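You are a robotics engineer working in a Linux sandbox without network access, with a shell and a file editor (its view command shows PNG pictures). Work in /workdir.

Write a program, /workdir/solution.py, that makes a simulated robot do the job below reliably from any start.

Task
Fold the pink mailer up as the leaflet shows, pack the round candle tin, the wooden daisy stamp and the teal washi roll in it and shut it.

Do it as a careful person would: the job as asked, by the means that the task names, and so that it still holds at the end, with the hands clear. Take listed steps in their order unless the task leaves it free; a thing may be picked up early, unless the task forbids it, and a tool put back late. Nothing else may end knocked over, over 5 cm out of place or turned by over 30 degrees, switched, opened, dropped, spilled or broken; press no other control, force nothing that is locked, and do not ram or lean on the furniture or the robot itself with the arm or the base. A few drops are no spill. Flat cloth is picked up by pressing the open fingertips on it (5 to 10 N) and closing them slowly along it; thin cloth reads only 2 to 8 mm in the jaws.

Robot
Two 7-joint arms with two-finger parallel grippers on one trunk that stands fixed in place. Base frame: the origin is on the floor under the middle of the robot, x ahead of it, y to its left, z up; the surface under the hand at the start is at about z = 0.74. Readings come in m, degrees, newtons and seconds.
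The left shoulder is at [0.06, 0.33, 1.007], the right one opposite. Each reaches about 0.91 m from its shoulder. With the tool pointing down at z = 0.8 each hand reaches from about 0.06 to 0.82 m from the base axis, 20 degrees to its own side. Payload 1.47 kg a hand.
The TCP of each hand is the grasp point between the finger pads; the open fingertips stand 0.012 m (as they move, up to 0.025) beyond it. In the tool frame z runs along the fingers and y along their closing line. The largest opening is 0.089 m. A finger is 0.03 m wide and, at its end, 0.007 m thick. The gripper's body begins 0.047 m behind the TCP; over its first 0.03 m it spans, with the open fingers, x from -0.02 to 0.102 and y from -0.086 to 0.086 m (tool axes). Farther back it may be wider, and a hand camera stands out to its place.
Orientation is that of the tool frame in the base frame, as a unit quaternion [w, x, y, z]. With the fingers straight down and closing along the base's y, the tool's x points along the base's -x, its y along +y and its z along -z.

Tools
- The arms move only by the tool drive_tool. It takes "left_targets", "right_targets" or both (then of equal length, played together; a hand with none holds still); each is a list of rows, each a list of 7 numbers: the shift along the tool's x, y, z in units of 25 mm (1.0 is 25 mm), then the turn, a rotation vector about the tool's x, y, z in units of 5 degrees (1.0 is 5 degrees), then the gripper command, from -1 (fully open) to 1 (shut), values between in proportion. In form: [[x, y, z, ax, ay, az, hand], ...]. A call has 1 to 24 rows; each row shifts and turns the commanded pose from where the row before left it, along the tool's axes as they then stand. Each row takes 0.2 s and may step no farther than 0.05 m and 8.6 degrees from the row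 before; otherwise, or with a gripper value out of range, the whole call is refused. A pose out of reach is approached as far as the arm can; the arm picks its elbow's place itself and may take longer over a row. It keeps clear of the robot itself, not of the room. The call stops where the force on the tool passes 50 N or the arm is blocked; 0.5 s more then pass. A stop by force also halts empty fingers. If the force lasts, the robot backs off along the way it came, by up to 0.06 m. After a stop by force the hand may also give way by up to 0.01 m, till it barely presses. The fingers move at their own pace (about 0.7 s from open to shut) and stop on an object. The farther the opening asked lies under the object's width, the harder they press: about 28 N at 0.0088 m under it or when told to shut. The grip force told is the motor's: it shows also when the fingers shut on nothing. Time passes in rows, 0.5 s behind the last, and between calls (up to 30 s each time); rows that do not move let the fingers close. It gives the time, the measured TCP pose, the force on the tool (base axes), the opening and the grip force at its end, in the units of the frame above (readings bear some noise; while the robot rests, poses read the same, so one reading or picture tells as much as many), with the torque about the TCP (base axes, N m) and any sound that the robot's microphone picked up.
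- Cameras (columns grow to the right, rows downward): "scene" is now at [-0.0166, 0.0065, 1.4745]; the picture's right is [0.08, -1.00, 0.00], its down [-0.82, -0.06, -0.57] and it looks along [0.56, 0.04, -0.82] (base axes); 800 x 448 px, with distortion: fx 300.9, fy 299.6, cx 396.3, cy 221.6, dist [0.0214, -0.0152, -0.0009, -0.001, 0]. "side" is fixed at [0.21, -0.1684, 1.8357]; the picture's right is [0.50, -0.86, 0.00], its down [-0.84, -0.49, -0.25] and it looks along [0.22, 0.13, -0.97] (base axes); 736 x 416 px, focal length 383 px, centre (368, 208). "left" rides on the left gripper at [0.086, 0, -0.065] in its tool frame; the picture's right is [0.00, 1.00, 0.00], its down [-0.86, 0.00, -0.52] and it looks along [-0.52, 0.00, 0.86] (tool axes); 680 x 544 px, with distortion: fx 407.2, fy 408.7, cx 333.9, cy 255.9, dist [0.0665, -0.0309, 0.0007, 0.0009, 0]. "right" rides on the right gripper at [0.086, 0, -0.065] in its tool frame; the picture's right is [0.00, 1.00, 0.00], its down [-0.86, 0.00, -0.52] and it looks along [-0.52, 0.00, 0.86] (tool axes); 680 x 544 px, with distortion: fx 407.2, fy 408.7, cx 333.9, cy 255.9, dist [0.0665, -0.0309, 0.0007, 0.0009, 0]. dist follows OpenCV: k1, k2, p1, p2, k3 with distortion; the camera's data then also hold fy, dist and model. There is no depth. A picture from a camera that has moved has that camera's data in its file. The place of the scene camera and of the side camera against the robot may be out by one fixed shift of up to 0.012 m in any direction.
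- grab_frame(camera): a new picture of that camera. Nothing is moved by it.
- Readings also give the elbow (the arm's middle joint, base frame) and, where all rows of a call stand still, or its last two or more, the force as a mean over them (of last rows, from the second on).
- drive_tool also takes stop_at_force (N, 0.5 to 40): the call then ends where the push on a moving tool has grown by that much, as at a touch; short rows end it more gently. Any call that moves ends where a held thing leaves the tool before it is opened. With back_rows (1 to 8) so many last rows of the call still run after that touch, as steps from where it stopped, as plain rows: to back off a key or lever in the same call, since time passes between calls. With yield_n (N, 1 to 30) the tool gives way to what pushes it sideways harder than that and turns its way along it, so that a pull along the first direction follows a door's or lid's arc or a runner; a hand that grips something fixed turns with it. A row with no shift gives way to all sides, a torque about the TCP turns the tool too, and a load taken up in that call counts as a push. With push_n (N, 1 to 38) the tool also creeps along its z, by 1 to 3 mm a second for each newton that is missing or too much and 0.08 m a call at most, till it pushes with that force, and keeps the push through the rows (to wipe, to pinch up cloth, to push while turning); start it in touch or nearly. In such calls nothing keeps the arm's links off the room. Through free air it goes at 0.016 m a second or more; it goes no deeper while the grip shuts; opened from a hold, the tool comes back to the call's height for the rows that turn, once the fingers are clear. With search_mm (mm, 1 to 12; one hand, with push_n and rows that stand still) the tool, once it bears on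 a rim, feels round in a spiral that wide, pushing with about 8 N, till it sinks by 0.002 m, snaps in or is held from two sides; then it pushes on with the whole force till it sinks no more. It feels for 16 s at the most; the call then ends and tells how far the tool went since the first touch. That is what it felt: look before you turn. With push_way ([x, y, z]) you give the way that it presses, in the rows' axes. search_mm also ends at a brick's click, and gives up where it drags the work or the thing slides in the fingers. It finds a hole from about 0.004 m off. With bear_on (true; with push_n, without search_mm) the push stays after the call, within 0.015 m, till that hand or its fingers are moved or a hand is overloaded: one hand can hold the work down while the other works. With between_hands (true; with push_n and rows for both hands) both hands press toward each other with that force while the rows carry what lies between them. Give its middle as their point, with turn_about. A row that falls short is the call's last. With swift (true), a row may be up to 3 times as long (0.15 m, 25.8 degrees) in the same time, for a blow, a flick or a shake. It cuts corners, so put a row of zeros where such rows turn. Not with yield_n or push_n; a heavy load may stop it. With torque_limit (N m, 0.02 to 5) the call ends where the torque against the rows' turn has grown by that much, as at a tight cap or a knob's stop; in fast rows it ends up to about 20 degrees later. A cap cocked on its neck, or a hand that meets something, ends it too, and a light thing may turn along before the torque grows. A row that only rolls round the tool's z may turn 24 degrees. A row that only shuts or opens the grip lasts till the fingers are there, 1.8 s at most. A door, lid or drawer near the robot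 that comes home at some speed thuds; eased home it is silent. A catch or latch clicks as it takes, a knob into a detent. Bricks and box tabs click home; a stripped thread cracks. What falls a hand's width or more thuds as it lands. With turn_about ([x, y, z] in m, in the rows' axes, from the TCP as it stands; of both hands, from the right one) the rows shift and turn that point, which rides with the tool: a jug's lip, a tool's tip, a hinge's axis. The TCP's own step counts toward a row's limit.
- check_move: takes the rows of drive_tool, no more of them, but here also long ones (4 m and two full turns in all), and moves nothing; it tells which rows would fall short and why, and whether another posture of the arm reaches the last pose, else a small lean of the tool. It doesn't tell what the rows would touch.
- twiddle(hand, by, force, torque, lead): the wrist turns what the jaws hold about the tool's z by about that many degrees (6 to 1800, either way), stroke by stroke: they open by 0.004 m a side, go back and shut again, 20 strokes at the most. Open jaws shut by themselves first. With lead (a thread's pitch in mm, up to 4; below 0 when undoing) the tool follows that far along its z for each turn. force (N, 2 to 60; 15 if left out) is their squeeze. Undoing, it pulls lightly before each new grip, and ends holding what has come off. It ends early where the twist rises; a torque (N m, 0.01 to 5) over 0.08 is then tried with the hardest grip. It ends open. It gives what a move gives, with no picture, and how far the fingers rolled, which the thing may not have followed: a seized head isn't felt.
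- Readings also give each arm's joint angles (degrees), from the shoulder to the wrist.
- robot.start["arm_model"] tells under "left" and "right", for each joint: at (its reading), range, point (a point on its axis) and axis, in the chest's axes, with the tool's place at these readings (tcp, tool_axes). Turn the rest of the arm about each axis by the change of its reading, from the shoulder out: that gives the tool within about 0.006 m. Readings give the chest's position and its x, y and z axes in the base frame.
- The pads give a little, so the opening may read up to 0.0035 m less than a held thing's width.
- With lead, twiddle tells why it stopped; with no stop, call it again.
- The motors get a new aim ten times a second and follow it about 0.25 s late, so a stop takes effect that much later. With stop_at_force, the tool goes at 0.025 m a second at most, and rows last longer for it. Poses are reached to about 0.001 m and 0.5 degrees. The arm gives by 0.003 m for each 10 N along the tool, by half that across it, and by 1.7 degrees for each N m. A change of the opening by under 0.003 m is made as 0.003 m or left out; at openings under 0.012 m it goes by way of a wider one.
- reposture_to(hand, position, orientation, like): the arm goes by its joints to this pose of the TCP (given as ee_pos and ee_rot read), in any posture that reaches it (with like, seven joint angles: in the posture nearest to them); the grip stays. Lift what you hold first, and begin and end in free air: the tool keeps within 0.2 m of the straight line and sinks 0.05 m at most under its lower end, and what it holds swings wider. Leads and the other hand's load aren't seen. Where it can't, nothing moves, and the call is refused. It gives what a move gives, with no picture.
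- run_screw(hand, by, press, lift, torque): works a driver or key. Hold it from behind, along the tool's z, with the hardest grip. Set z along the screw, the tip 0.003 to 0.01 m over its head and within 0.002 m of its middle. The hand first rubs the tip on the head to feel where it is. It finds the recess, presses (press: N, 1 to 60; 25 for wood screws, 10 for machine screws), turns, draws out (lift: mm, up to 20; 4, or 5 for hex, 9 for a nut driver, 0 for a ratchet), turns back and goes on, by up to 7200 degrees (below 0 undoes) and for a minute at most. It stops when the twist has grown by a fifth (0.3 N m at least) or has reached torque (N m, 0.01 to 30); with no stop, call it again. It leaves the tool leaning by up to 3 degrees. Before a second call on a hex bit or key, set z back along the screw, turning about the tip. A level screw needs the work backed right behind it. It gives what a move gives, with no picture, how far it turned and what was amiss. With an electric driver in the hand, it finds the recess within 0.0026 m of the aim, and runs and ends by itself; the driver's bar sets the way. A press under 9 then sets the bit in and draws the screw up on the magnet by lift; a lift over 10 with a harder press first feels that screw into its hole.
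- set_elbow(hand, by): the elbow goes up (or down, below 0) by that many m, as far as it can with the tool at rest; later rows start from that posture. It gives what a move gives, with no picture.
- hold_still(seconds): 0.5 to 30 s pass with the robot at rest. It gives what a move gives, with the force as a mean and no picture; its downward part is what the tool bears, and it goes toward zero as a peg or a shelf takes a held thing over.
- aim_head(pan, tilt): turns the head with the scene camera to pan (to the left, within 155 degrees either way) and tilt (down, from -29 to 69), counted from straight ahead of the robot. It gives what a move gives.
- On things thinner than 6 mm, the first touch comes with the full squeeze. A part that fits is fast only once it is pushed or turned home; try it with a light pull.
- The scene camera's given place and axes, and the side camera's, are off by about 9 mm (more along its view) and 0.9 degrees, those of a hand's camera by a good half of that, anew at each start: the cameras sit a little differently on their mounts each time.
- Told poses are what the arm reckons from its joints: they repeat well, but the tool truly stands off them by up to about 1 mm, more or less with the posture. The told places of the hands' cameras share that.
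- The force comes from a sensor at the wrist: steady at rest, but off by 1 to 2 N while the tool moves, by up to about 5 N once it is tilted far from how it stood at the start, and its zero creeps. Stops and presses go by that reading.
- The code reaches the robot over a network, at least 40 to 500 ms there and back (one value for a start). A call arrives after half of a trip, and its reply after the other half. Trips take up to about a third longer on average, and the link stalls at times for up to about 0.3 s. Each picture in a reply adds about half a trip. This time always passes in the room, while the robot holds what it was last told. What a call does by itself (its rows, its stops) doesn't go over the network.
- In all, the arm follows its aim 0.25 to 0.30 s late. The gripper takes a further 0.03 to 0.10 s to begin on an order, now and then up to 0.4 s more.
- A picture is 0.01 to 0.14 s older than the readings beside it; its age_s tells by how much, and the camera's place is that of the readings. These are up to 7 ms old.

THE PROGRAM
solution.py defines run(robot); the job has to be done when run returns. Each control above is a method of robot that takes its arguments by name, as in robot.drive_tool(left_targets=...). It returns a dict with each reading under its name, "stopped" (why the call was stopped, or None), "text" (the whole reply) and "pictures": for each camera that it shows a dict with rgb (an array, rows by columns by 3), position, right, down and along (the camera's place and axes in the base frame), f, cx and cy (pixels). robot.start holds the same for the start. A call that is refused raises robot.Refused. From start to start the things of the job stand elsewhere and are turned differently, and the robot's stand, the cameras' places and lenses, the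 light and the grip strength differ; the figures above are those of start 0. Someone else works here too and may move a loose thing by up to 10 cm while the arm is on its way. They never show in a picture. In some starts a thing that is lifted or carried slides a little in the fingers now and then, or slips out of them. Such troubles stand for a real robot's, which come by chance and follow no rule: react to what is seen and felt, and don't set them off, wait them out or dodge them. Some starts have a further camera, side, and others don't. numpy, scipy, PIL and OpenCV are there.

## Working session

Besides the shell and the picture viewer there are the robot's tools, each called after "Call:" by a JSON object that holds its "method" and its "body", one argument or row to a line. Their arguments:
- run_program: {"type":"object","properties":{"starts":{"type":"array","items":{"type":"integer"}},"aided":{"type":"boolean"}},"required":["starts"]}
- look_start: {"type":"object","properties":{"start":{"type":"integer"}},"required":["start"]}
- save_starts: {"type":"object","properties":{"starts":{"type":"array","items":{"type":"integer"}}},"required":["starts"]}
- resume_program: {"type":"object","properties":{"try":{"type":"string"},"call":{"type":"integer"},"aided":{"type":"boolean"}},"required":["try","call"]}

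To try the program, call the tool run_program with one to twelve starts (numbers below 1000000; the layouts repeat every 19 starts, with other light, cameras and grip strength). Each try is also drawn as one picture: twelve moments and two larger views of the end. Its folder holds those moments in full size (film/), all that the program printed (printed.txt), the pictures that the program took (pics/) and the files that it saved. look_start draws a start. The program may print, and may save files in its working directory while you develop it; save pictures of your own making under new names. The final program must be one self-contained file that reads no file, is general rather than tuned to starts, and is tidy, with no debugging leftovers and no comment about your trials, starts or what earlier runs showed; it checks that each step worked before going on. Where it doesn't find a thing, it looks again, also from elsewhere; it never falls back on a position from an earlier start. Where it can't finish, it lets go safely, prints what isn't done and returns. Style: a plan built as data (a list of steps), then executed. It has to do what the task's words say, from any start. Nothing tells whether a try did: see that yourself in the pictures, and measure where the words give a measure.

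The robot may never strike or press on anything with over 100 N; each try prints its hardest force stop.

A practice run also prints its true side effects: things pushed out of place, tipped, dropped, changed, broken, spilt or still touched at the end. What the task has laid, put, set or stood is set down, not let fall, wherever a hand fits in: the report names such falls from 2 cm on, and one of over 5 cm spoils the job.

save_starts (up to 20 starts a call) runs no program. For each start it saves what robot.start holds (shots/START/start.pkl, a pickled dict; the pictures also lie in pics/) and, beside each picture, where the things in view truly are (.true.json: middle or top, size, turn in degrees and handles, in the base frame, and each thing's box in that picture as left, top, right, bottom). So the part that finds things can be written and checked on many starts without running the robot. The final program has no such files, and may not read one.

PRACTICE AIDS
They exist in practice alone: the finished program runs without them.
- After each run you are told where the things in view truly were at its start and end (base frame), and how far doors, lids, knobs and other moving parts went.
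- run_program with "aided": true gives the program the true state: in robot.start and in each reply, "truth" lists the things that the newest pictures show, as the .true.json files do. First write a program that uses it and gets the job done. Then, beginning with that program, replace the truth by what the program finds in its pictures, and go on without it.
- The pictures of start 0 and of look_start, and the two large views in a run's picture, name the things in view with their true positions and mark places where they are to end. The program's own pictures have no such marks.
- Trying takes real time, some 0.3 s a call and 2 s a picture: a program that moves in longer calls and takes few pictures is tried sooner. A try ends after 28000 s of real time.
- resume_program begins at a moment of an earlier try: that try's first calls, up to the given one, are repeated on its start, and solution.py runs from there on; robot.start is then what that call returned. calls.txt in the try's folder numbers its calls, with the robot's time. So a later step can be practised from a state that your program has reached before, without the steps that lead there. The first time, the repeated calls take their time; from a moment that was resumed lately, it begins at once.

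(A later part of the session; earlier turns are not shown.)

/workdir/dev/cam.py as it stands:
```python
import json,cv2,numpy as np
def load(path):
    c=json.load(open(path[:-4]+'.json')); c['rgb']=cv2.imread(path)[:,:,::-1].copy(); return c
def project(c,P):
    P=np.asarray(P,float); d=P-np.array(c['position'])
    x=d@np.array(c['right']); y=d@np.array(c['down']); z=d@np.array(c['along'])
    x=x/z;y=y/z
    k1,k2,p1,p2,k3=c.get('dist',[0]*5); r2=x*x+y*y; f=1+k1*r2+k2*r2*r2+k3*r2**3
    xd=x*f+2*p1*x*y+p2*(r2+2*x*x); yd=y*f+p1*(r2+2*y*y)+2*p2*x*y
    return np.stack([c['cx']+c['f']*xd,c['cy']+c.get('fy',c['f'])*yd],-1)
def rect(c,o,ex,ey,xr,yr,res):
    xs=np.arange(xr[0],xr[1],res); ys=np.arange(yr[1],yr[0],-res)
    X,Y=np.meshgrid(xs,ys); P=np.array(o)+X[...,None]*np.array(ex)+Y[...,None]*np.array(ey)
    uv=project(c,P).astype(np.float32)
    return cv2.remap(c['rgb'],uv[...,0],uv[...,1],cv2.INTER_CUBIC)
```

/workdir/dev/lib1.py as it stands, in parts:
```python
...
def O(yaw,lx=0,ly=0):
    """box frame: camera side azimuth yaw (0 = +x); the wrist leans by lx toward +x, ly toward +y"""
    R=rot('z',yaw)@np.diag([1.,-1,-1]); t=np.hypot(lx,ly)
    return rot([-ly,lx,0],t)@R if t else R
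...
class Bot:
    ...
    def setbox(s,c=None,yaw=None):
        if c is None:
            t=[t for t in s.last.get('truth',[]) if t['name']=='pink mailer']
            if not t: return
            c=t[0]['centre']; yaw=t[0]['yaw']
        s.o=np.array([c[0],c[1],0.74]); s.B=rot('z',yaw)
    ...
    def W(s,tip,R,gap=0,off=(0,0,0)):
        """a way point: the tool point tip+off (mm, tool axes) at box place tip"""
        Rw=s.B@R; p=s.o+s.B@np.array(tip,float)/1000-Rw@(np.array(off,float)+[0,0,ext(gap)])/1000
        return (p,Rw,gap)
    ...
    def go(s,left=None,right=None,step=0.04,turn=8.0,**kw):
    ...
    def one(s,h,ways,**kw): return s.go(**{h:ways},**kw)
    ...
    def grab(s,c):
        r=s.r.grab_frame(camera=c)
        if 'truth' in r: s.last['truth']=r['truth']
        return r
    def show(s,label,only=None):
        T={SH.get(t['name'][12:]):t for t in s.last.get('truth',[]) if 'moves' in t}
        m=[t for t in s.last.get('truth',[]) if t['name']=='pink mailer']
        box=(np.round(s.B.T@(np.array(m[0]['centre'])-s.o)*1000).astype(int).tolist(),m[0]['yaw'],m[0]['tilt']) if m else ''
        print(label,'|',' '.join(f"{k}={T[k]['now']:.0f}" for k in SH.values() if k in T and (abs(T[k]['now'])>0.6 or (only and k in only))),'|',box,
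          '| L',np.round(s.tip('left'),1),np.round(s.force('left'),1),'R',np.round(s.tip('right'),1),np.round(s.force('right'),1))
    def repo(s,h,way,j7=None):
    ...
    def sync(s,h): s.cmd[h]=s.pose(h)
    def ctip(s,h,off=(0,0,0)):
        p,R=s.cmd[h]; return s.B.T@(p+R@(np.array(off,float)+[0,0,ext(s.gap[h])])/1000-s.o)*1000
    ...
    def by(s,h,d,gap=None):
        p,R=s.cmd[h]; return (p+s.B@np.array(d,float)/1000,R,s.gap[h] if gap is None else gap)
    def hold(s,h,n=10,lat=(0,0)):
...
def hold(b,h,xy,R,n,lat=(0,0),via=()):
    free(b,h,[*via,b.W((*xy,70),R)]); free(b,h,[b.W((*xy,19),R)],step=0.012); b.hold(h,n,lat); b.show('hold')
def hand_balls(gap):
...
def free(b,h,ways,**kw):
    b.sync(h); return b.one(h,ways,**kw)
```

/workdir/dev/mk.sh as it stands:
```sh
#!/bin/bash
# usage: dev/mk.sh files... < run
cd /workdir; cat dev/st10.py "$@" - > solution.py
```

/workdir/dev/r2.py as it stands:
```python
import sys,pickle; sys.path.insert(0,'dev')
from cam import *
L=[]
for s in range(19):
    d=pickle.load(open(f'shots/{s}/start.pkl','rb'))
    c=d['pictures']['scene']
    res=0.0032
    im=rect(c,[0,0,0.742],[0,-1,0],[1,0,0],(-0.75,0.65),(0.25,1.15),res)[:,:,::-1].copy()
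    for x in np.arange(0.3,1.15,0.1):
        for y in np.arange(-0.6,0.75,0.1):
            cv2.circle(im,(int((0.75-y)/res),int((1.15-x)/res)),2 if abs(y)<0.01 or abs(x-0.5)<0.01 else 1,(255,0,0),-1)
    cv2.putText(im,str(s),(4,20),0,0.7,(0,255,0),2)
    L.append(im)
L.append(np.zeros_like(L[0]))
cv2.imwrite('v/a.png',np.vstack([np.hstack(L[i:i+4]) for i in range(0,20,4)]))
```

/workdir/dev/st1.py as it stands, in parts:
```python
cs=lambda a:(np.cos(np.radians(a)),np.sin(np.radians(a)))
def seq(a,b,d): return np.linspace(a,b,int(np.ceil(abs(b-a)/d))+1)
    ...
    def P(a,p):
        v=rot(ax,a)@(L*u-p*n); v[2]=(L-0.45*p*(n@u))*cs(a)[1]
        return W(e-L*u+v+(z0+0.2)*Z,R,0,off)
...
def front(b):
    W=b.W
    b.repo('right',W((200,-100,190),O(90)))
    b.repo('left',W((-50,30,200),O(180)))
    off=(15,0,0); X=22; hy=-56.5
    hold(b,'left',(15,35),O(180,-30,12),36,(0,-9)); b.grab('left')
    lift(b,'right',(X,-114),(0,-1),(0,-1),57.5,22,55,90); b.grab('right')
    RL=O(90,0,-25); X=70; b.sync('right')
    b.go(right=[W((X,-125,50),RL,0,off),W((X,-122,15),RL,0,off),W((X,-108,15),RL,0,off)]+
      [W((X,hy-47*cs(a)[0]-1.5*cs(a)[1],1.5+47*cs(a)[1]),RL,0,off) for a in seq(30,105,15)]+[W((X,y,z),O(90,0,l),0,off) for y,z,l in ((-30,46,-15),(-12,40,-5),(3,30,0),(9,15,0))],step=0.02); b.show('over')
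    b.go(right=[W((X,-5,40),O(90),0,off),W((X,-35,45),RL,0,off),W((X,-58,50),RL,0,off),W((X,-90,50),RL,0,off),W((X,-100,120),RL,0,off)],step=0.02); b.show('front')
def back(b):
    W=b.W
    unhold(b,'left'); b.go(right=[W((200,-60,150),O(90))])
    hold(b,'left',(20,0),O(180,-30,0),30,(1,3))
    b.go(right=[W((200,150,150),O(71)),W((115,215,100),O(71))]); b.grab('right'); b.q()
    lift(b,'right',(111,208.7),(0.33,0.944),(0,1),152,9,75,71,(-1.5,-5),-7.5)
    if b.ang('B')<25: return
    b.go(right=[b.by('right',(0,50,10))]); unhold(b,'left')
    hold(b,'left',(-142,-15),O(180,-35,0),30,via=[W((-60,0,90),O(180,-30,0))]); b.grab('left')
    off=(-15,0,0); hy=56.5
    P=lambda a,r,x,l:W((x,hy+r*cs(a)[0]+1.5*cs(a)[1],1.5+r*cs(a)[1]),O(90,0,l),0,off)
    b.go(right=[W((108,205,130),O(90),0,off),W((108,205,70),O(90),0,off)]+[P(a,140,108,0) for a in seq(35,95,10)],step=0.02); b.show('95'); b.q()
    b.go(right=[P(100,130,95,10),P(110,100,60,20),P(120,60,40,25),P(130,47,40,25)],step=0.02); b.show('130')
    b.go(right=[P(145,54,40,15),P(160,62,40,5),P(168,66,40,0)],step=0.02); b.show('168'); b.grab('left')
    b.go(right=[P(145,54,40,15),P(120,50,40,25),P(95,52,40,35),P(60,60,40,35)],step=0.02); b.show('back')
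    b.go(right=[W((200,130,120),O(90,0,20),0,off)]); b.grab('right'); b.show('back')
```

```bash
cd /workdir; head -24 runs/026_start10/calls.txt | tail -10; dev/mk.sh dev/lib1.py dev/st1.py <<'E'
def run(robot):
    b=Bot(robot); W=b.W; b.setbox([0.486,-0.014],-89); off=(15,0,0); X=70; hy=-56.5; RL=O(90,0,-25)
    b.go(right=[W((X,-125,50),RL,0,off),W((X,-122,15),RL,0,off),W((X,-108,15),RL,0,off)]+
      [W((X,hy-47*cs(a)[0]-1.5*cs(a)[1],1.5+47*cs(a)[1]),RL,0,off) for a in seq(30,105,15)],step=0.02); b.show('105')
    for y,z,l in ((-30,46,-15),(-20,43,-10),(-12,40,-5),(-7,37,-3),(-2,33,0),(3,30,0),(5,25,0),(7,20,0),(9,15,0)):
        b.go(right=[W((X,y,z),O(90,0,l),0,off)]); b.show((y,z))
        if b.last['stopped']: break
    b.grab('right'); b.grab('left')
E
```

```text
15 33.0 s drive_tool
16 34.9 s drive_tool
17 36.4 s drive_tool
18 36.6 s grab_frame
19 41.2 s drive_tool
20 44.5 s drive_tool
21 46.0 s drive_tool
22 47.6 s drive_tool
23 48.7 s drive_tool
24 50.4 s drive_tool
```

Call:
{"method": "resume_program", "body": {
  "try": "026_start10",
  "call": 18,
  "aided": true
}}

```text
start 10: the program ran to its end; ended at 49 s after 12 calls; force stops 0; side effects: wj mailer is still touched; wj mailer front is still touched; picture: runs/027_start10/film.png
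truly, at the start (base frame, m): pink mailer middle [0.484, -0.014, 0.741], turned -90.0 degrees; round candle tin middle [0.559, -0.463, 0.751], turned 125.0 degrees; pink mailer inside top [0.488, -0.014, 0.743], turned -90.0 degrees; wooden daisy stamp middle [0.558, 0.318, 0.749], turned 98.0 degrees; washi roll middle [0.74, -0.199, 0.748], turned 161.0 degrees; pink mailer left outer wall middle [0.483, 0.114, 0.741], turned to -0.0 degrees (shut 90.0, open 0.0); pink mailer left wall top middle [0.483, 0.146, 0.741], turned to 0.0 degrees (shut 90.0, open 0.0); pink mailer left front ear middle [0.399, 0.106, 0.741], turned to -0.0 degrees (shut 90.0, open 0.0); pink mailer left inner wall middle [0.483, 0.178, 0.741], turned to 0.0 degrees (shut 90.0, open 0.0); pink mailer right inner wall middle [0.485, -0.205, 0.741], turned to 0.0 degrees (shut 90.0, open 0.0); washi roll middle [0.47, 0.26, 0.748], turned 0.0 degrees; pink mailer left back ear middle [0.567, 0.106, 0.741], turned to 0.0 degrees (shut 90.0, open 0.0); pink mailer right wall top middle [0.484, -0.174, 0.741], turned to 0.0 degrees (shut 90.0, open 0.0); pink mailer right front ear middle [0.4, -0.134, 0.741], turned to -0.0 degrees (shut 90.0, open 0.0); pink mailer front wall middle [0.399, -0.014, 0.741], turned to 0.0 degrees (shut 90.0, open 0.0); pink mailer right outer wall middle [0.484, -0.141, 0.741], turned to -0.0 degrees (shut 90.0, open 0.0)
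truly, at the end (base frame, m): pink mailer middle [0.486, -0.014, 0.741], turned -89.0 degrees; round candle tin middle [0.559, -0.463, 0.751], turned 125.0 degrees; pink mailer inside top [0.49, -0.014, 0.743], turned -89.0 degrees; wooden daisy stamp middle [0.558, 0.318, 0.749], turned 98.0 degrees; washi roll middle [0.74, -0.199, 0.748], turned 161.0 degrees; pink mailer right front ear middle [0.449, -0.116, 0.774], turned to -74.4 degrees (shut 90.0, open 0.0); pink mailer back wall middle [0.572, -0.012, 0.742], turned to 0.0 degrees (shut 90.0, open 0.0); pink mailer front wall middle [0.456, -0.014, 0.751], turned to 159.9 degrees (shut 90.0, open 0.0); pink mailer right outer wall middle [0.488, -0.141, 0.742], turned to 0.0 degrees (shut 90.0, open 0.0); pink mailer right wall top middle [0.488, -0.173, 0.742], turned to -0.0 degrees (shut 90.0, open 0.0); pink mailer right back ear middle [0.572, -0.132, 0.742], turned to 0.0 degrees (shut 90.0, open 0.0); pink mailer left front ear middle [0.445, 0.087, 0.774], turned to -74.4 degrees (shut 90.0, open 0.0); pink mailer right inner wall middle [0.489, -0.205, 0.742], turned to -0.0 degrees (shut 90.0, open 0.0); pink mailer left back ear middle [0.568, 0.108, 0.742], turned to 0.1 degrees (shut 90.0, open 0.0); pink mailer lid middle [0.655, -0.011, 0.742], turned to -0.0 degrees (shut 90.0, open 0.0); pink mailer left outer wall middle [0.484, 0.114, 0.742], turned to 0.0 degrees (shut 90.0, open 0.0)
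truly, parts that move: pink mailer left outer wall turns from 90 (shut) to 0 (open) degrees: -0 at the start, -0 to 0.1 on the way, 0 at the end; pink mailer left wall top turns from 90 (shut) to 0 (open) degrees: 0 at the start, 0 to 0 on the way, 0 at the end; pink mailer left front ear turns from 90 (shut) to 0 (open) degrees: -0 at the start, -74.4 to -0 on the way, -74.4 at the end; pink mailer left inner wall turns from 90 (shut) to 0 (open) degrees: 0 at the start, 0 to 0 on the way, 0 at the end; pink mailer right inner wall turns from 90 (shut) to 0 (open) degrees: 0 at the start, 0 to 0 on the way, -0 at the end; pink mailer left back ear turns from 90 (shut) to 0 (open) degrees: 0 at the start, 0 to 0.1 on the way, 0.1 at the end; pink mailer right wall top turns from 90 (shut) to 0 (open) degrees: 0 at the start, 0 to 0 on the way, -0 at the end; pink mailer right front ear turns from 90 (shut) to 0 (open) degrees: -0 at the start, -74.4 to -0 on the way, -74.4 at the end
105 | F=105 | ([0, 0, 1], -89.0, 0) | L [14.9 33.6  9.8] [ 1.8  7.5 36. ] R [ 70.9 -60.9  40.3] [ 0.3 -4.1  1.2]
(-30, 46) | F=122 | ([0, 0, 1], -89.0, 0) | L [14.9 33.5  9.8] [ 2.1  7.7 35.4] R [ 70.8 -45.7  42. ] [ 0.  -3.7  0.1]
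(-20, 43) | F=133 | ([0, 0, 1], -89.0, 0) | L [14.9 33.5  9.8] [ 1.8  7.7 35.5] R [ 70.5 -35.5  40.9] [ 0.5 -3.2  1.1]
(-12, 40) | F=139 eLF=-6 eRF=-6 | ([0, 0, 1], -89.0, 0) | L [14.9 33.5  9.8] [ 1.8  7.4 36.2] R [ 70.5 -30.6  38.6] [ 1.1 -7.6  2.5]
(-7, 37) | F=139 eLF=-9 eRF=-9 | ([0, 0, 1], -89.0, 0) | L [14.9 33.5  9.8] [ 2.1  7.7 35.4] R [ 69.5 -21.6  39.6] [-0.2 -2.7  4.7]
(-2, 33) | F=142 eLF=-15 eRF=-15 | ([0, 0, 1], -89.0, 0) | L [14.9 33.5  9.8] [ 2.   7.8 35.4] R [ 69.2 -16.5  37.5] [ 0.  -3.4  7.3]
(3, 30) | F=145 eLF=-22 eRF=-22 | ([0, 0, 1], -89.0, 0) | L [14.9 33.5  9.8] [ 1.9  7.6 35.6] R [ 68.9 -12.5  35.2] [-0.1 -5.   8.8]
(5, 25) | F=149 eLF=-33 eRF=-33 | ([0, 0, 1], -89.0, 0) | L [14.8 33.5  9.8] [ 1.9  7.9 35.5] R [68.9 -9.4 31.8] [ 1.  -6.7 12.4]
(7, 20) | F=154 eLF=-54 eRF=-54 | ([0, 0, 1], -89.0, 0) | L [14.8 33.5  9.8] [ 1.9  7.6 35.6] R [68.6 -6.6 27. ] [-1.  -3.2  9.4]
(9, 15) | F=160 eLF=-73 eRF=-73 | ([0, 0, 1], -89.0, 0) | L [14.8 33.5  9.8] [ 1.9  7.7 35.4] R [68.8 -4.4 21.9] [-0.8 -3.4 11.1]
```

```bash
cd /workdir; python3 - <<'E'
s=open('dev/st1.py').read()
s=s.replace("""+[W((X,y,z),O(90,0,l),0,off) for y,z,l in ((-30,46,-15),(-12,40,-5),(3,30,0),(9,15,0))],step=0.02); b.show('over')""",
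""",step=0.02)
    b.go(right=[W((X,y,z),O(90,0,l),0,off) for y,z,l in ((-30,46,-15),(-12,42,-5),(3,32,0),(9,13,0))],step=0.005); b.show('over')""")
s=s.replace("P(168,66,40,0)],step=0.02)","P(168,66,40,0)],step=0.005)").replace("(-1.5,-5),-7.5)","(-1.5,-5),-15)")
open('dev/st1.py','w').write(s)
s=open('dev/lib1.py').read()
s=s.replace("b.hold(h,n,lat); b.show('hold')","b.hold(h,n,lat); b.grab(h); b.show('hold'); b.setbox()")
open('dev/lib1.py','w').write(s)
E
sed -i "s/; b.grab('left')$//" dev/st1.py
dev/mk.sh dev/lib1.py dev/st1.py <<'E'
def run(robot):
    b=Bot(robot); front(b); back(b)
E
```

```text
(no output)
```

Call:
{"method": "run_program", "body": {
  "starts": [10],
  "aided": true
}}

```text
start 10: the program ran to its end; ended at 83 s after 43 calls; force stops 1, the hardest at 50 N; side effects: wj mailer is still touched; picture: runs/028_start10/film.png
truly, at the start (base frame, m): pink mailer middle [0.484, -0.014, 0.741], turned -90.0 degrees; round candle tin middle [0.559, -0.463, 0.751], turned 125.0 degrees; pink mailer inside top [0.488, -0.014, 0.743], turned -90.0 degrees; wooden daisy stamp middle [0.558, 0.318, 0.749], turned 98.0 degrees; washi roll middle [0.74, -0.199, 0.748], turned 161.0 degrees; pink mailer left outer wall middle [0.483, 0.114, 0.741], turned to -0.0 degrees (shut 90.0, open 0.0); pink mailer left wall top middle [0.483, 0.146, 0.741], turned to 0.0 degrees (shut 90.0, open 0.0); pink mailer left front ear middle [0.399, 0.106, 0.741], turned to -0.0 degrees (shut 90.0, open 0.0); pink mailer left inner wall middle [0.483, 0.178, 0.741], turned to 0.0 degrees (shut 90.0, open 0.0); pink mailer right inner wall middle [0.485, -0.205, 0.741], turned to 0.0 degrees (shut 90.0, open 0.0); washi roll middle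 [0.47, 0.26, 0.748], turned 0.0 degrees; pink mailer left back ear middle [0.567, 0.106, 0.741], turned to 0.0 degrees (shut 90.0, open 0.0); pink mailer right wall top middle [0.484, -0.174, 0.741], turned to 0.0 degrees (shut 90.0, open 0.0); pink mailer right front ear middle [0.4, -0.134, 0.741], turned to -0.0 degrees (shut 90.0, open 0.0); pink mailer front wall middle [0.399, -0.014, 0.741], turned to 0.0 degrees (shut 90.0, open 0.0); pink mailer right outer wall middle [0.484, -0.141, 0.741], turned to -0.0 degrees (shut 90.0, open 0.0)
truly, at the end (base frame, m): pink mailer middle [0.487, -0.014, 0.741], turned -89.0 degrees; round candle tin middle [0.559, -0.463, 0.751], turned 125.0 degrees; pink mailer inside top [0.491, -0.014, 0.743], turned -89.0 degrees; wooden daisy stamp middle [0.558, 0.318, 0.749], turned 98.0 degrees; washi roll middle [0.74, -0.199, 0.748], turned 161.0 degrees; pink mailer front wall middle [0.402, -0.015, 0.742], turned to 0.7 degrees (shut 90.0, open 0.0); pink mailer back wall middle [0.573, -0.013, 0.742], turned to 0.1 degrees (shut 90.0, open 0.0); pink mailer right outer wall middle [0.488, -0.142, 0.742], turned to 0.0 degrees (shut 90.0, open 0.0); pink mailer left outer wall middle [0.486, 0.113, 0.742], turned to 0.1 degrees (shut 90.0, open 0.0); pink mailer right front ear middle [0.404, -0.135, 0.742], turned to 0.0 degrees (shut 90.0, open 0.0); pink mailer right back ear middle [0.572, -0.133, 0.742], turned to 0.0 degrees (shut 90.0, open 0.0); pink mailer left front ear middle [0.402, 0.105, 0.742], turned to 0.0 degrees (shut 90.0, open 0.0); pink mailer right wall top middle [0.488, -0.174, 0.742], turned to 0.0 degrees (shut 90.0, open 0.0); pink mailer left back ear middle [0.57, 0.106, 0.742], turned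 to 0.0 degrees (shut 90.0, open 0.0); pink mailer left wall top middle [0.485, 0.146, 0.742], turned to -0.0 degrees (shut 90.0, open 0.0); pink mailer lid middle [0.656, -0.013, 0.742], turned to -0.2 degrees (shut 90.0, open 0.0)
truly, parts that move: pink mailer left outer wall turns from 90 (shut) to 0 (open) degrees: -0 at the start, -0 to 0.1 on the way, 0.1 at the end; pink mailer left wall top turns from 90 (shut) to 0 (open) degrees: 0 at the start, 0 to 0 on the way, -0 at the end; pink mailer left front ear turns from 90 (shut) to 0 (open) degrees: -0 at the start, -0 to -0 on the way, 0 at the end; pink mailer left inner wall turns from 90 (shut) to 0 (open) degrees: 0 at the start, 0 to 0 on the way, 0 at the end; pink mailer right inner wall turns from 90 (shut) to 0 (open) degrees: 0 at the start, 0 to 0 on the way, -0 at the end; pink mailer left back ear turns from 90 (shut) to 0 (open) degrees: 0 at the start, 0 to 0 on the way, 0 at the end; pink mailer right wall top turns from 90 (shut) to 0 (open) degrees: 0 at the start, 0 to 0 on the way, 0 at the end; pink mailer right front ear turns from 90 (shut) to 0 (open) degrees: -0 at the start, -0 to -0 on the way, 0 at the end
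repo right [ 24. -24.  -4. 142.  -2.  62.  21.] [24.4, -23.8, -4.3, 142.2, -2.1, 61.5, 21.5] None
repo left [ 32.  14.   1. 100.  -0.  66. 123.] [32.8, 13.5, 0.2, 100.4, -0.2, 65.9, 122.9] None
   hold [-0.2 -0.1 35.7]
hold |  | ([0, 0, 1], -90.0, 0) | L [15.7 34.9 10. ] [ 2.6  6.8 35.5] R [ 199.7 -100.4  201.8] [-0.  -0.1  0.1]
   in -10.6 [21.8, -115.0, -0.1] [2.7, -21.2, 9.7] z0 -0.5
STOP stopped in row 3 (left hand): the force on the tool passed its limit at 50 N (the readings are from after the stop); the commanded pose is now the measured one
   top [22.0, -113.8, 0.9] [0.0, 0.3, 0.1]
lifted | F=1 | ([0, 3, 2], -89.0, 0) | L [14.2 35.8 10.9] [-0.2  0.3  2.9] R [  22.1 -128.8    1.3] [-0.1  0.2  0.1]
released | F=1 | ([0, 3, 1], -89.0, 0) | L [14.9 36.  10.7] [-0.4  1.1  2.6] R [  21.6 -111.4   48.9] [-0.2 -0.4 -0.2]
over | F=1 | ([0, 3, 1], -89.0, 0) | L [15.3 35.7 10.7] [-0.1  1.2  3. ] R [70.1 -7.  12.7] [-0.2  0.   0. ]
front | F=1 | ([0, 3, 1], -89.0, 0) | L [15.3 35.7 10.7] [-0.1  1.2  2.9] R [  70.  -114.8  113.3] [-0.2 -0.3  0. ]
   unhold [-4.1, -14.4, -8.2]
   hold [-1.  -5.8 29.9]
hold | F=1 | ([0, 4, 1], -89.0, 0) | L [20.3  1.1  9.6] [ 0.5 -2.1 29.3] R [200.3 -61.2 149.7] [-0.  -0.3 -0.1]
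   q [19.4, 28.2, 17.3, 121.7, 53.4, 20.6, 74.4] [28.5, 49.1, -19.2, 63.6, 15.6, 69.5, 28.3]
   in -5.8 [110.1, 208.5, 2.4] [0.6, 9.9, -0.2] z0 -0.8
15.0 | F=1 wR=1 | ([0, -1, 1], -89.0, 0) | L [20.1 -3.6  9.8] [-0.1 -3.  29.9] R [113.7 212.5  40. ] [-0.  -0.3  0.2]
30.0 | F=1 wR=1 | ([0, -1, 1], -89.0, 0) | L [20.1 -3.6  9.8] [-0.1 -3.  29.9] R [112.9 197.8  74.1] [0.  0.  0.1]
45.0 | F=1 wR=1 | ([0, -1, 1], -89.0, 0) | L [20.1 -3.5  9.8] [-0.3 -3.  30.2] R [112.7 174.4 106. ] [ 0.1 -0.2 -0.1]
60.0 | F=1 wR=1 | ([0, -1, 1], -89.0, 0) | L [20.1 -3.5  9.8] [ 0.3 -2.8 29.5] R [112.  143.9 130.3] [ 0.1 -0.   0. ]
75.0 | F=1 | ([0, -1, 1], -89.0, 0) | L [20.1 -3.5  9.8] [ 0.3 -2.8 29.6] R [111.7 108.8 145.4] [ 0.1 -0.2  0. ]
   top [106.9, 94.6, 144.0] [0.1, -0.2, 0.0]
lifted | F=1 | ([0, -1, 1], -89.0, 0) | L [20.1 -3.5  9.8] [ 0.3 -2.8 29.6] R [111.7 108.8 145.4] [ 0.1 -0.2  0. ]
released | F=1 | ([0, -1, 1], -89.0, 0) | L [20.1 -3.5  9.8] [ 0.1 -2.9 29.8] R [117.9 112.1 151.2] [-0.  -0.2 -0.2]
```

```bash
cd /workdir; python3 dev/r2.py
```

```text
(no output)
```

View /workdir/v/a.png

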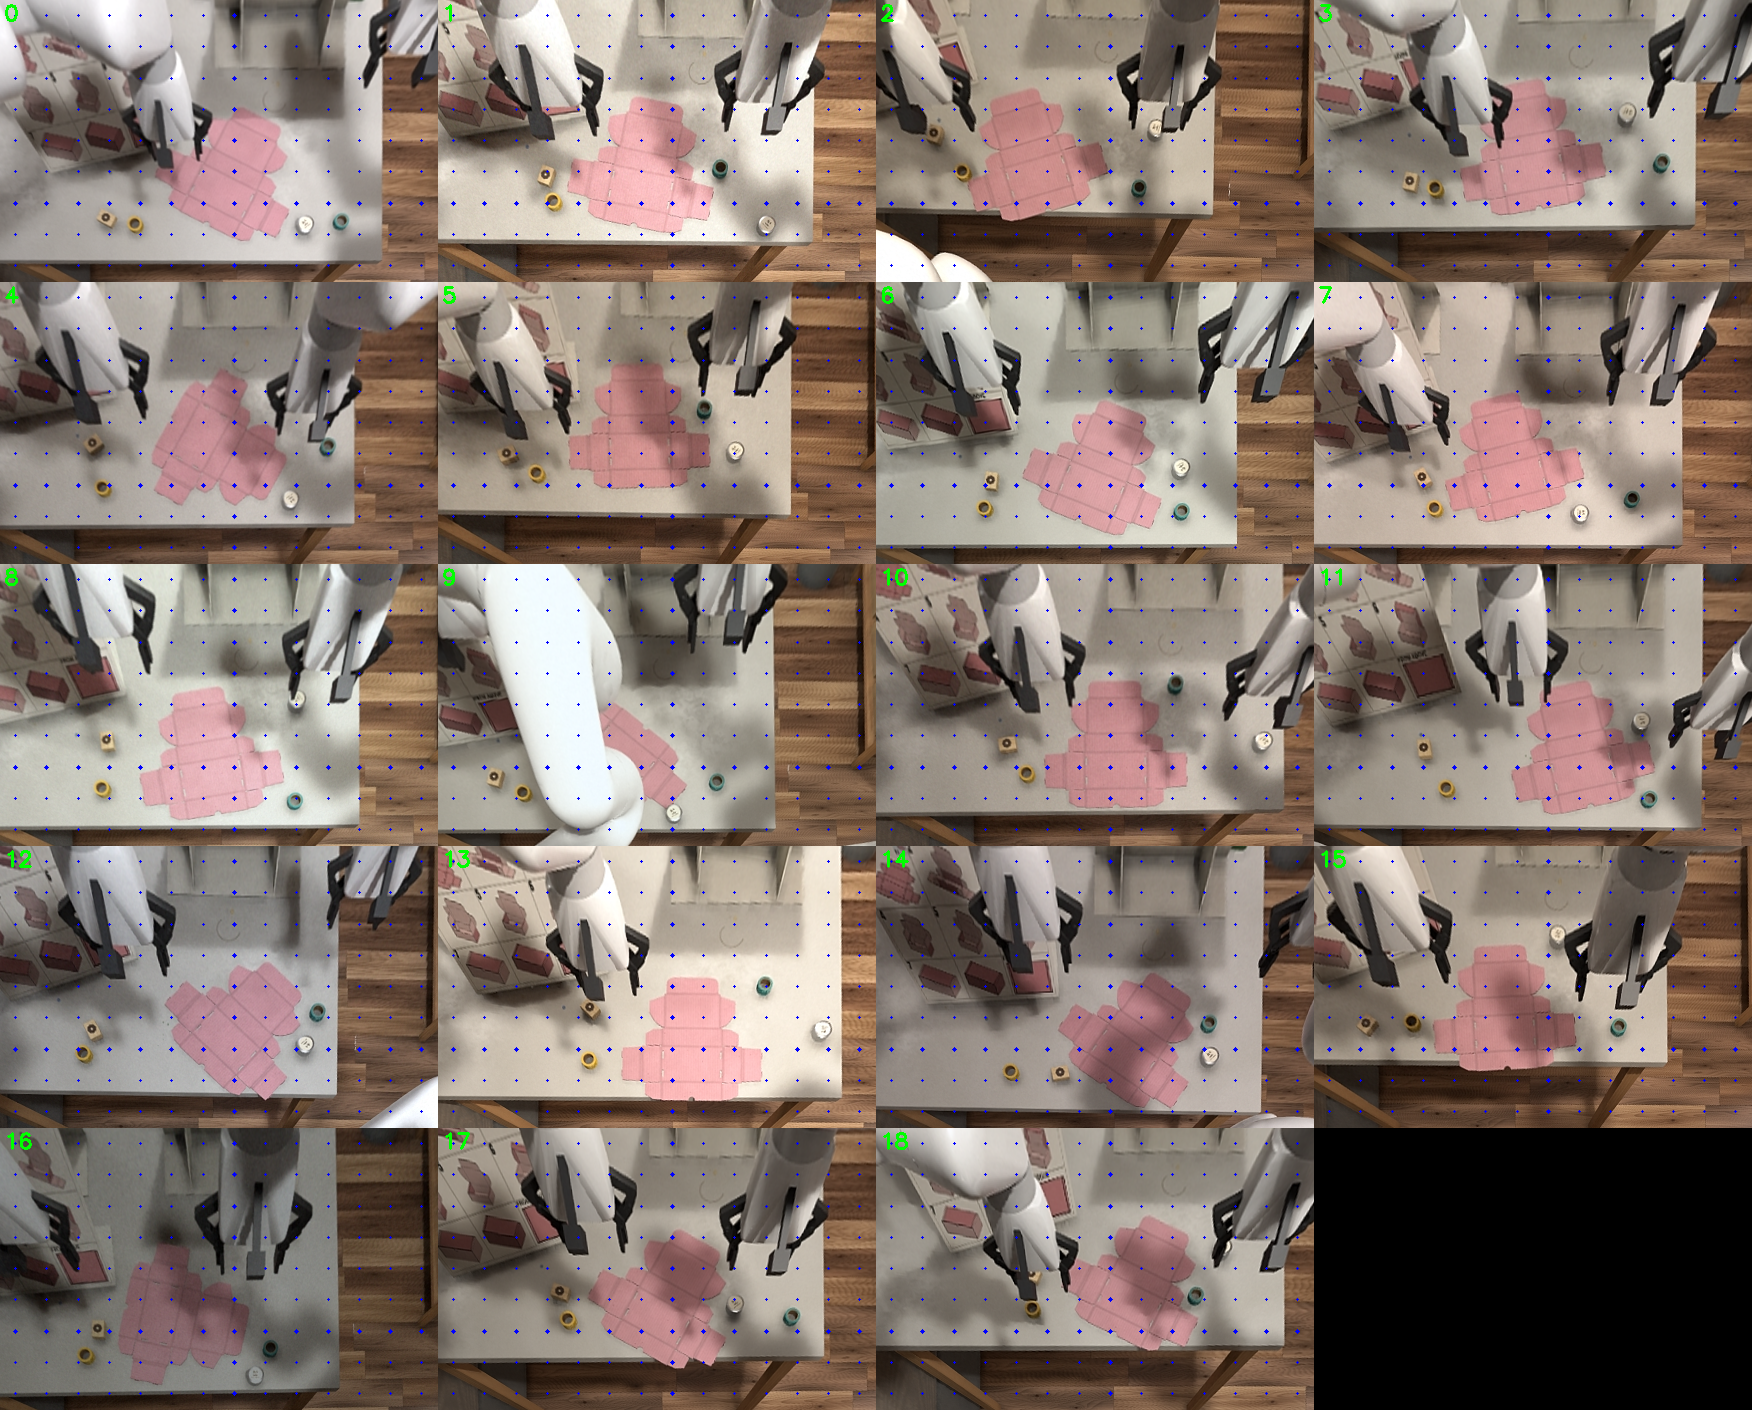

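```bash
cd /workdir; dev/mk.sh dev/lib1.py dev/st1.py <<'E'
def run(robot):
    b=Bot(robot); W=b.W; h='right'
    b.repo('left',W((-250,0,250),O(180)))
    b.repo(h,W((100,0,200),O(0)))
    def down(xy,R,g,n):
        free(b,h,[W((*xy,40),R,g)]*4); free(b,h,[W((*xy,9),R,g)],step=0.012)
        b.one(h,[b.by(h,(0,0,-15))],step=0.002,stop_at_force=3); b.one(h,[b.by(h,(0,0,0))]*3,push_n=n); b.show('down')
    def up(): b.one(h,[b.by(h,(0,0,20))]); b.sync(h); b.grab(h); b.show('up'); b.setbox()
    for g,xy,n in ((0,(0,0),6),(80,(0,0),6),(80,(128,0),6),(80,(128,0),3)):
        down(xy,O(0),g,n); z=b.ctip(h)[2]
        b.one(h,[W((xy[0],xy[1]+20,z),O(0),g)],step=0.005,push_n=n); b.show('moved'); z=b.ctip(h)[2]
        b.one(h,[W((xy[0],xy[1]+20,z),O(15),g)],turn=3,push_n=n); b.show('turned'); print(b.last['right_wrist_torque']); z=b.ctip(h)[2]
        b.one(h,[W((xy[0],xy[1],z),O(0),g)],step=0.005,turn=3,push_n=n); b.show('back')
        up()
E
```

```text
(no output)
```

Call:
{"method": "run_program", "body": {
  "starts": [10],
  "aided": true
}}

```text
start 10: the program ran to its end; ended at 62 s after 38 calls; force stops 0; side effects: none; picture: runs/029_start10/film.png
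truly, at the start (base frame, m): pink mailer middle [0.484, -0.014, 0.741], turned -90.0 degrees; round candle tin middle [0.559, -0.463, 0.751], turned 125.0 degrees; pink mailer inside top [0.488, -0.014, 0.743], turned -90.0 degrees; wooden daisy stamp middle [0.558, 0.318, 0.749], turned 98.0 degrees; washi roll middle [0.74, -0.199, 0.748], turned 161.0 degrees; pink mailer left outer wall middle [0.483, 0.114, 0.741], turned to -0.0 degrees (shut 90.0, open 0.0); pink mailer left wall top middle [0.483, 0.146, 0.741], turned to 0.0 degrees (shut 90.0, open 0.0); pink mailer left front ear middle [0.399, 0.106, 0.741], turned to -0.0 degrees (shut 90.0, open 0.0); pink mailer left inner wall middle [0.483, 0.178, 0.741], turned to 0.0 degrees (shut 90.0, open 0.0); pink mailer right inner wall middle [0.485, -0.205, 0.741], turned to 0.0 degrees (shut 90.0, open 0.0); washi roll middle [0.47, 0.26, 0.748], turned 0.0 degrees; pink mailer left back ear middle [0.567, 0.106, 0.741], turned to 0.0 degrees (shut 90.0, open 0.0); pink mailer right wall top middle [0.484, -0.174, 0.741], turned to 0.0 degrees (shut 90.0, open 0.0); pink mailer right front ear middle [0.4, -0.134, 0.741], turned to -0.0 degrees (shut 90.0, open 0.0); pink mailer front wall middle [0.399, -0.014, 0.741], turned to 0.0 degrees (shut 90.0, open 0.0); pink mailer right outer wall middle [0.484, -0.141, 0.741], turned to -0.0 degrees (shut 90.0, open 0.0)
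truly, at the end (base frame, m): pink mailer middle [0.512, -0.018, 0.742], turned -97.0 degrees; round candle tin middle [0.559, -0.463, 0.751], turned 125.0 degrees; pink mailer inside top [0.516, -0.019, 0.743], turned -97.0 degrees; wooden daisy stamp middle [0.558, 0.318, 0.749], turned 98.0 degrees; washi roll middle [0.74, -0.199, 0.748], turned 161.0 degrees; pink mailer right outer wall middle [0.495, -0.145, 0.742], turned to -0.0 degrees (shut 90.0, open 0.0); pink mailer right wall top middle [0.491, -0.177, 0.742], turned to 0.1 degrees (shut 90.0, open 0.0); pink mailer right inner wall middle [0.487, -0.208, 0.742], turned to -0.0 degrees (shut 90.0, open 0.0); pink mailer right front ear middle [0.413, -0.126, 0.742], turned to 0.0 degrees (shut 90.0, open 0.0); pink mailer right back ear middle [0.58, -0.148, 0.742], turned to 0.0 degrees (shut 90.0, open 0.0); pink mailer front wall middle [0.427, -0.007, 0.742], turned to 0.0 degrees (shut 90.0, open 0.0); pink mailer back wall middle [0.597, -0.029, 0.742], turned to -0.0 degrees (shut 90.0, open 0.0); pink mailer right lid wing middle [0.667, -0.148, 0.742], turned to 0.0 degrees (shut 90.0, open 0.0); pink mailer lid middle [0.68, -0.04, 0.742], turned to 0.0 degrees (shut 90.0, open 0.0); pink mailer left outer wall middle [0.528, 0.108, 0.742], turned to 0.0 degrees (shut 90.0, open 0.0); pink mailer left front ear middle [0.444, 0.111, 0.742], turned to 0.0 degrees (shut 90.0, open 0.0)
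truly, parts that move: pink mailer left outer wall turns from 90 (shut) to 0 (open) degrees: -0 at the start, -0 to -0 on the way, 0 at the end; pink mailer left wall top turns from 90 (shut) to 0 (open) degrees: 0 at the start, 0 to 0 on the way, -0 at the end; pink mailer left front ear turns from 90 (shut) to 0 (open) degrees: -0 at the start, -0 to -0 on the way, 0 at the end; pink mailer left inner wall turns from 90 (shut) to 0 (open) degrees: 0 at the start, 0 to 0 on the way, 0 at the end; pink mailer right inner wall turns from 90 (shut) to 0 (open) degrees: 0 at the start, 0 to 0 on the way, -0 at the end; pink mailer left back ear turns from 90 (shut) to 0 (open) degrees: 0 at the start, 0 to 0 on the way, 0 at the end; pink mailer right wall top turns from 90 (shut) to 0 (open) degrees: 0 at the start, 0 to 0.1 on the way, 0.1 at the end; pink mailer right front ear turns from 90 (shut) to 0 (open) degrees: -0 at the start, -0 to -0 on the way, 0 at the end
 -7.8, 118.3, -1.3, 70.0, 103.6] None
repo right [ 28.   1.  -2. 116.   0.  63. 117.] [35.1, 1.5, -8.1, 115.7, 0.2, 62.8, 116.7] None
down |  | ([-1, 0, 1], -90.0, 0) | L [-250.3   -0.3  261.9] [ 0.2 -0.1 -0.1] R [-0.4  0.8  2.1] [ 1.9 -2.8  7.6]
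moved |  | ([-1, 16, 2], -90.0, 0) | L [-250.4   -0.3  261.9] [ 0.2 -0.1 -0.1] R [-1.3 20.7  2.3] [-0.1 -2.4  4.9]
turned |  | ([-1, 16, 1], -90.0, 0) | L [-250.4   -0.2  261.8] [ 0.1 -0.1  0. ] R [-1.4 21.4  2.3] [-1.4 -0.5  5.8]
[-0.03, -0.02, -0.04]
back |  | ([-2, 2, 1], -91.0, 0) | L [-250.4   -0.2  261.8] [-0.  -0.2 -0.1] R [-0.5  3.9  2.3] [0.8 2.1 7.6]
up |  | ([-1, 2, 2], -91.0, 0) | L [-250.4   -0.2  261.8] [ 0.1 -0.3  0. ] R [ 0.5 -0.4 17.1] [-0.1 -0.3 -0.1]
down |  | ([0, 0, 1], -91.0, 0) | L [-249.2   -6.6  261.9] [ 0.2 -0.2  0.1] R [-0.8  0.3  2.4] [ 1.8 -2.2  7.1]
moved |  | ([-1, 14, 1], -91.0, 0) | L [-249.3   -6.6  261.9] [ 0.2 -0.2  0.1] R [-1.4 19.4  2.6] [ 0.4 -2.3  5.8]
turned |  | ([2, 15, 1], -91.0, 0) | L [-249.2   -6.5  261.9] [ 0.2 -0.3  0. ] R [-2.4 20.6  2.5] [-1.2 -0.6  6.2]
[-0.04, 0.11, -0.17]
back |  | ([3, 8, 1], -93.0, 0) | L [-249.2   -6.5  261.8] [ 0.2 -0.3  0. ] R [-1.6  2.8  2.3] [0.2 1.3 5.4]
up |  | ([3, 7, 2], -93.0, 0) | L [-249.3   -6.4  261.8] [ 0.1 -0.2 -0.1] R [-0.2 -1.1 17.4] [ 0.1 -0.1 -0.3]
down |  | ([0, 0, 2], -93.0, 0) | L [-251.6  -22.5  261.9] [ 0.1 -0.2 -0.1] R [127.4   1.1   2.2] [ 1.3 -2.   7.5]
moved |  | ([-1, 13, 2], -92.0, 0) | L [-251.6  -22.5  261.9] [ 0.1 -0.3 -0.1] R [126.7  19.2   2.3] [-0.1 -3.1  6.6]
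turned |  | ([2, 11, 2], -90.0, 0) | L [-251.6  -22.4  261.8] [ 0.2 -0.4 -0.2] R [126.9  20.9   2.5] [-0.9 -0.7  3.7]
[-0.04, 0.0, -0.1]
back |  | ([2, 12, 1], -96.0, 0) | L [-251.6  -22.4  261.8] [ 0.1 -0.3 -0.1] R [126.8   2.9   2.3] [-0.6  2.3  5.4]
up |  | ([2, 12, 2], -96.0, 0) | L [-251.6  -22.3  261.8] [ 0.1 -0.4  0. ] R [128.3  -0.3  17.6] [-0.1 -0.2 -0.2]
down |  | ([0, 0, 1], -96.0, 0) | L [-251.8  -47.7  261.8] [ 0.1 -0.3  0.1] R [128.2   0.5   2.3] [ 0.7 -0.9  4.4]
moved |  | ([0, 9, 1], -95.0, 0) | L [-251.8  -47.7  261.8] [ 0.3 -0.4  0. ] R [128.2  20.    2.5] [-0.4 -1.6  2.8]
turned |  | ([0, 8, 1], -95.0, 0) | L [-251.8  -47.7  261.8] [ 0.1 -0.3  0.1] R [128.1  19.9   2.6] [-1.1  0.5  2.3]
[-0.01, -0.01, -0.04]
back |  | ([-2, 7, 2], -97.0, 0) | L [-251.8  -47.6  261.8] [ 0.2 -0.4  0.1] R [128.8   0.4   2.7] [0.2 1.3 2.5]
up |  | ([-2, 7, 2], -97.0, 0) | L [-251.8  -47.6  261.8] [ 0.1 -0.3  0. ] R [128.8  -0.1  21.9] [-0.   0.1 -0.2]
```

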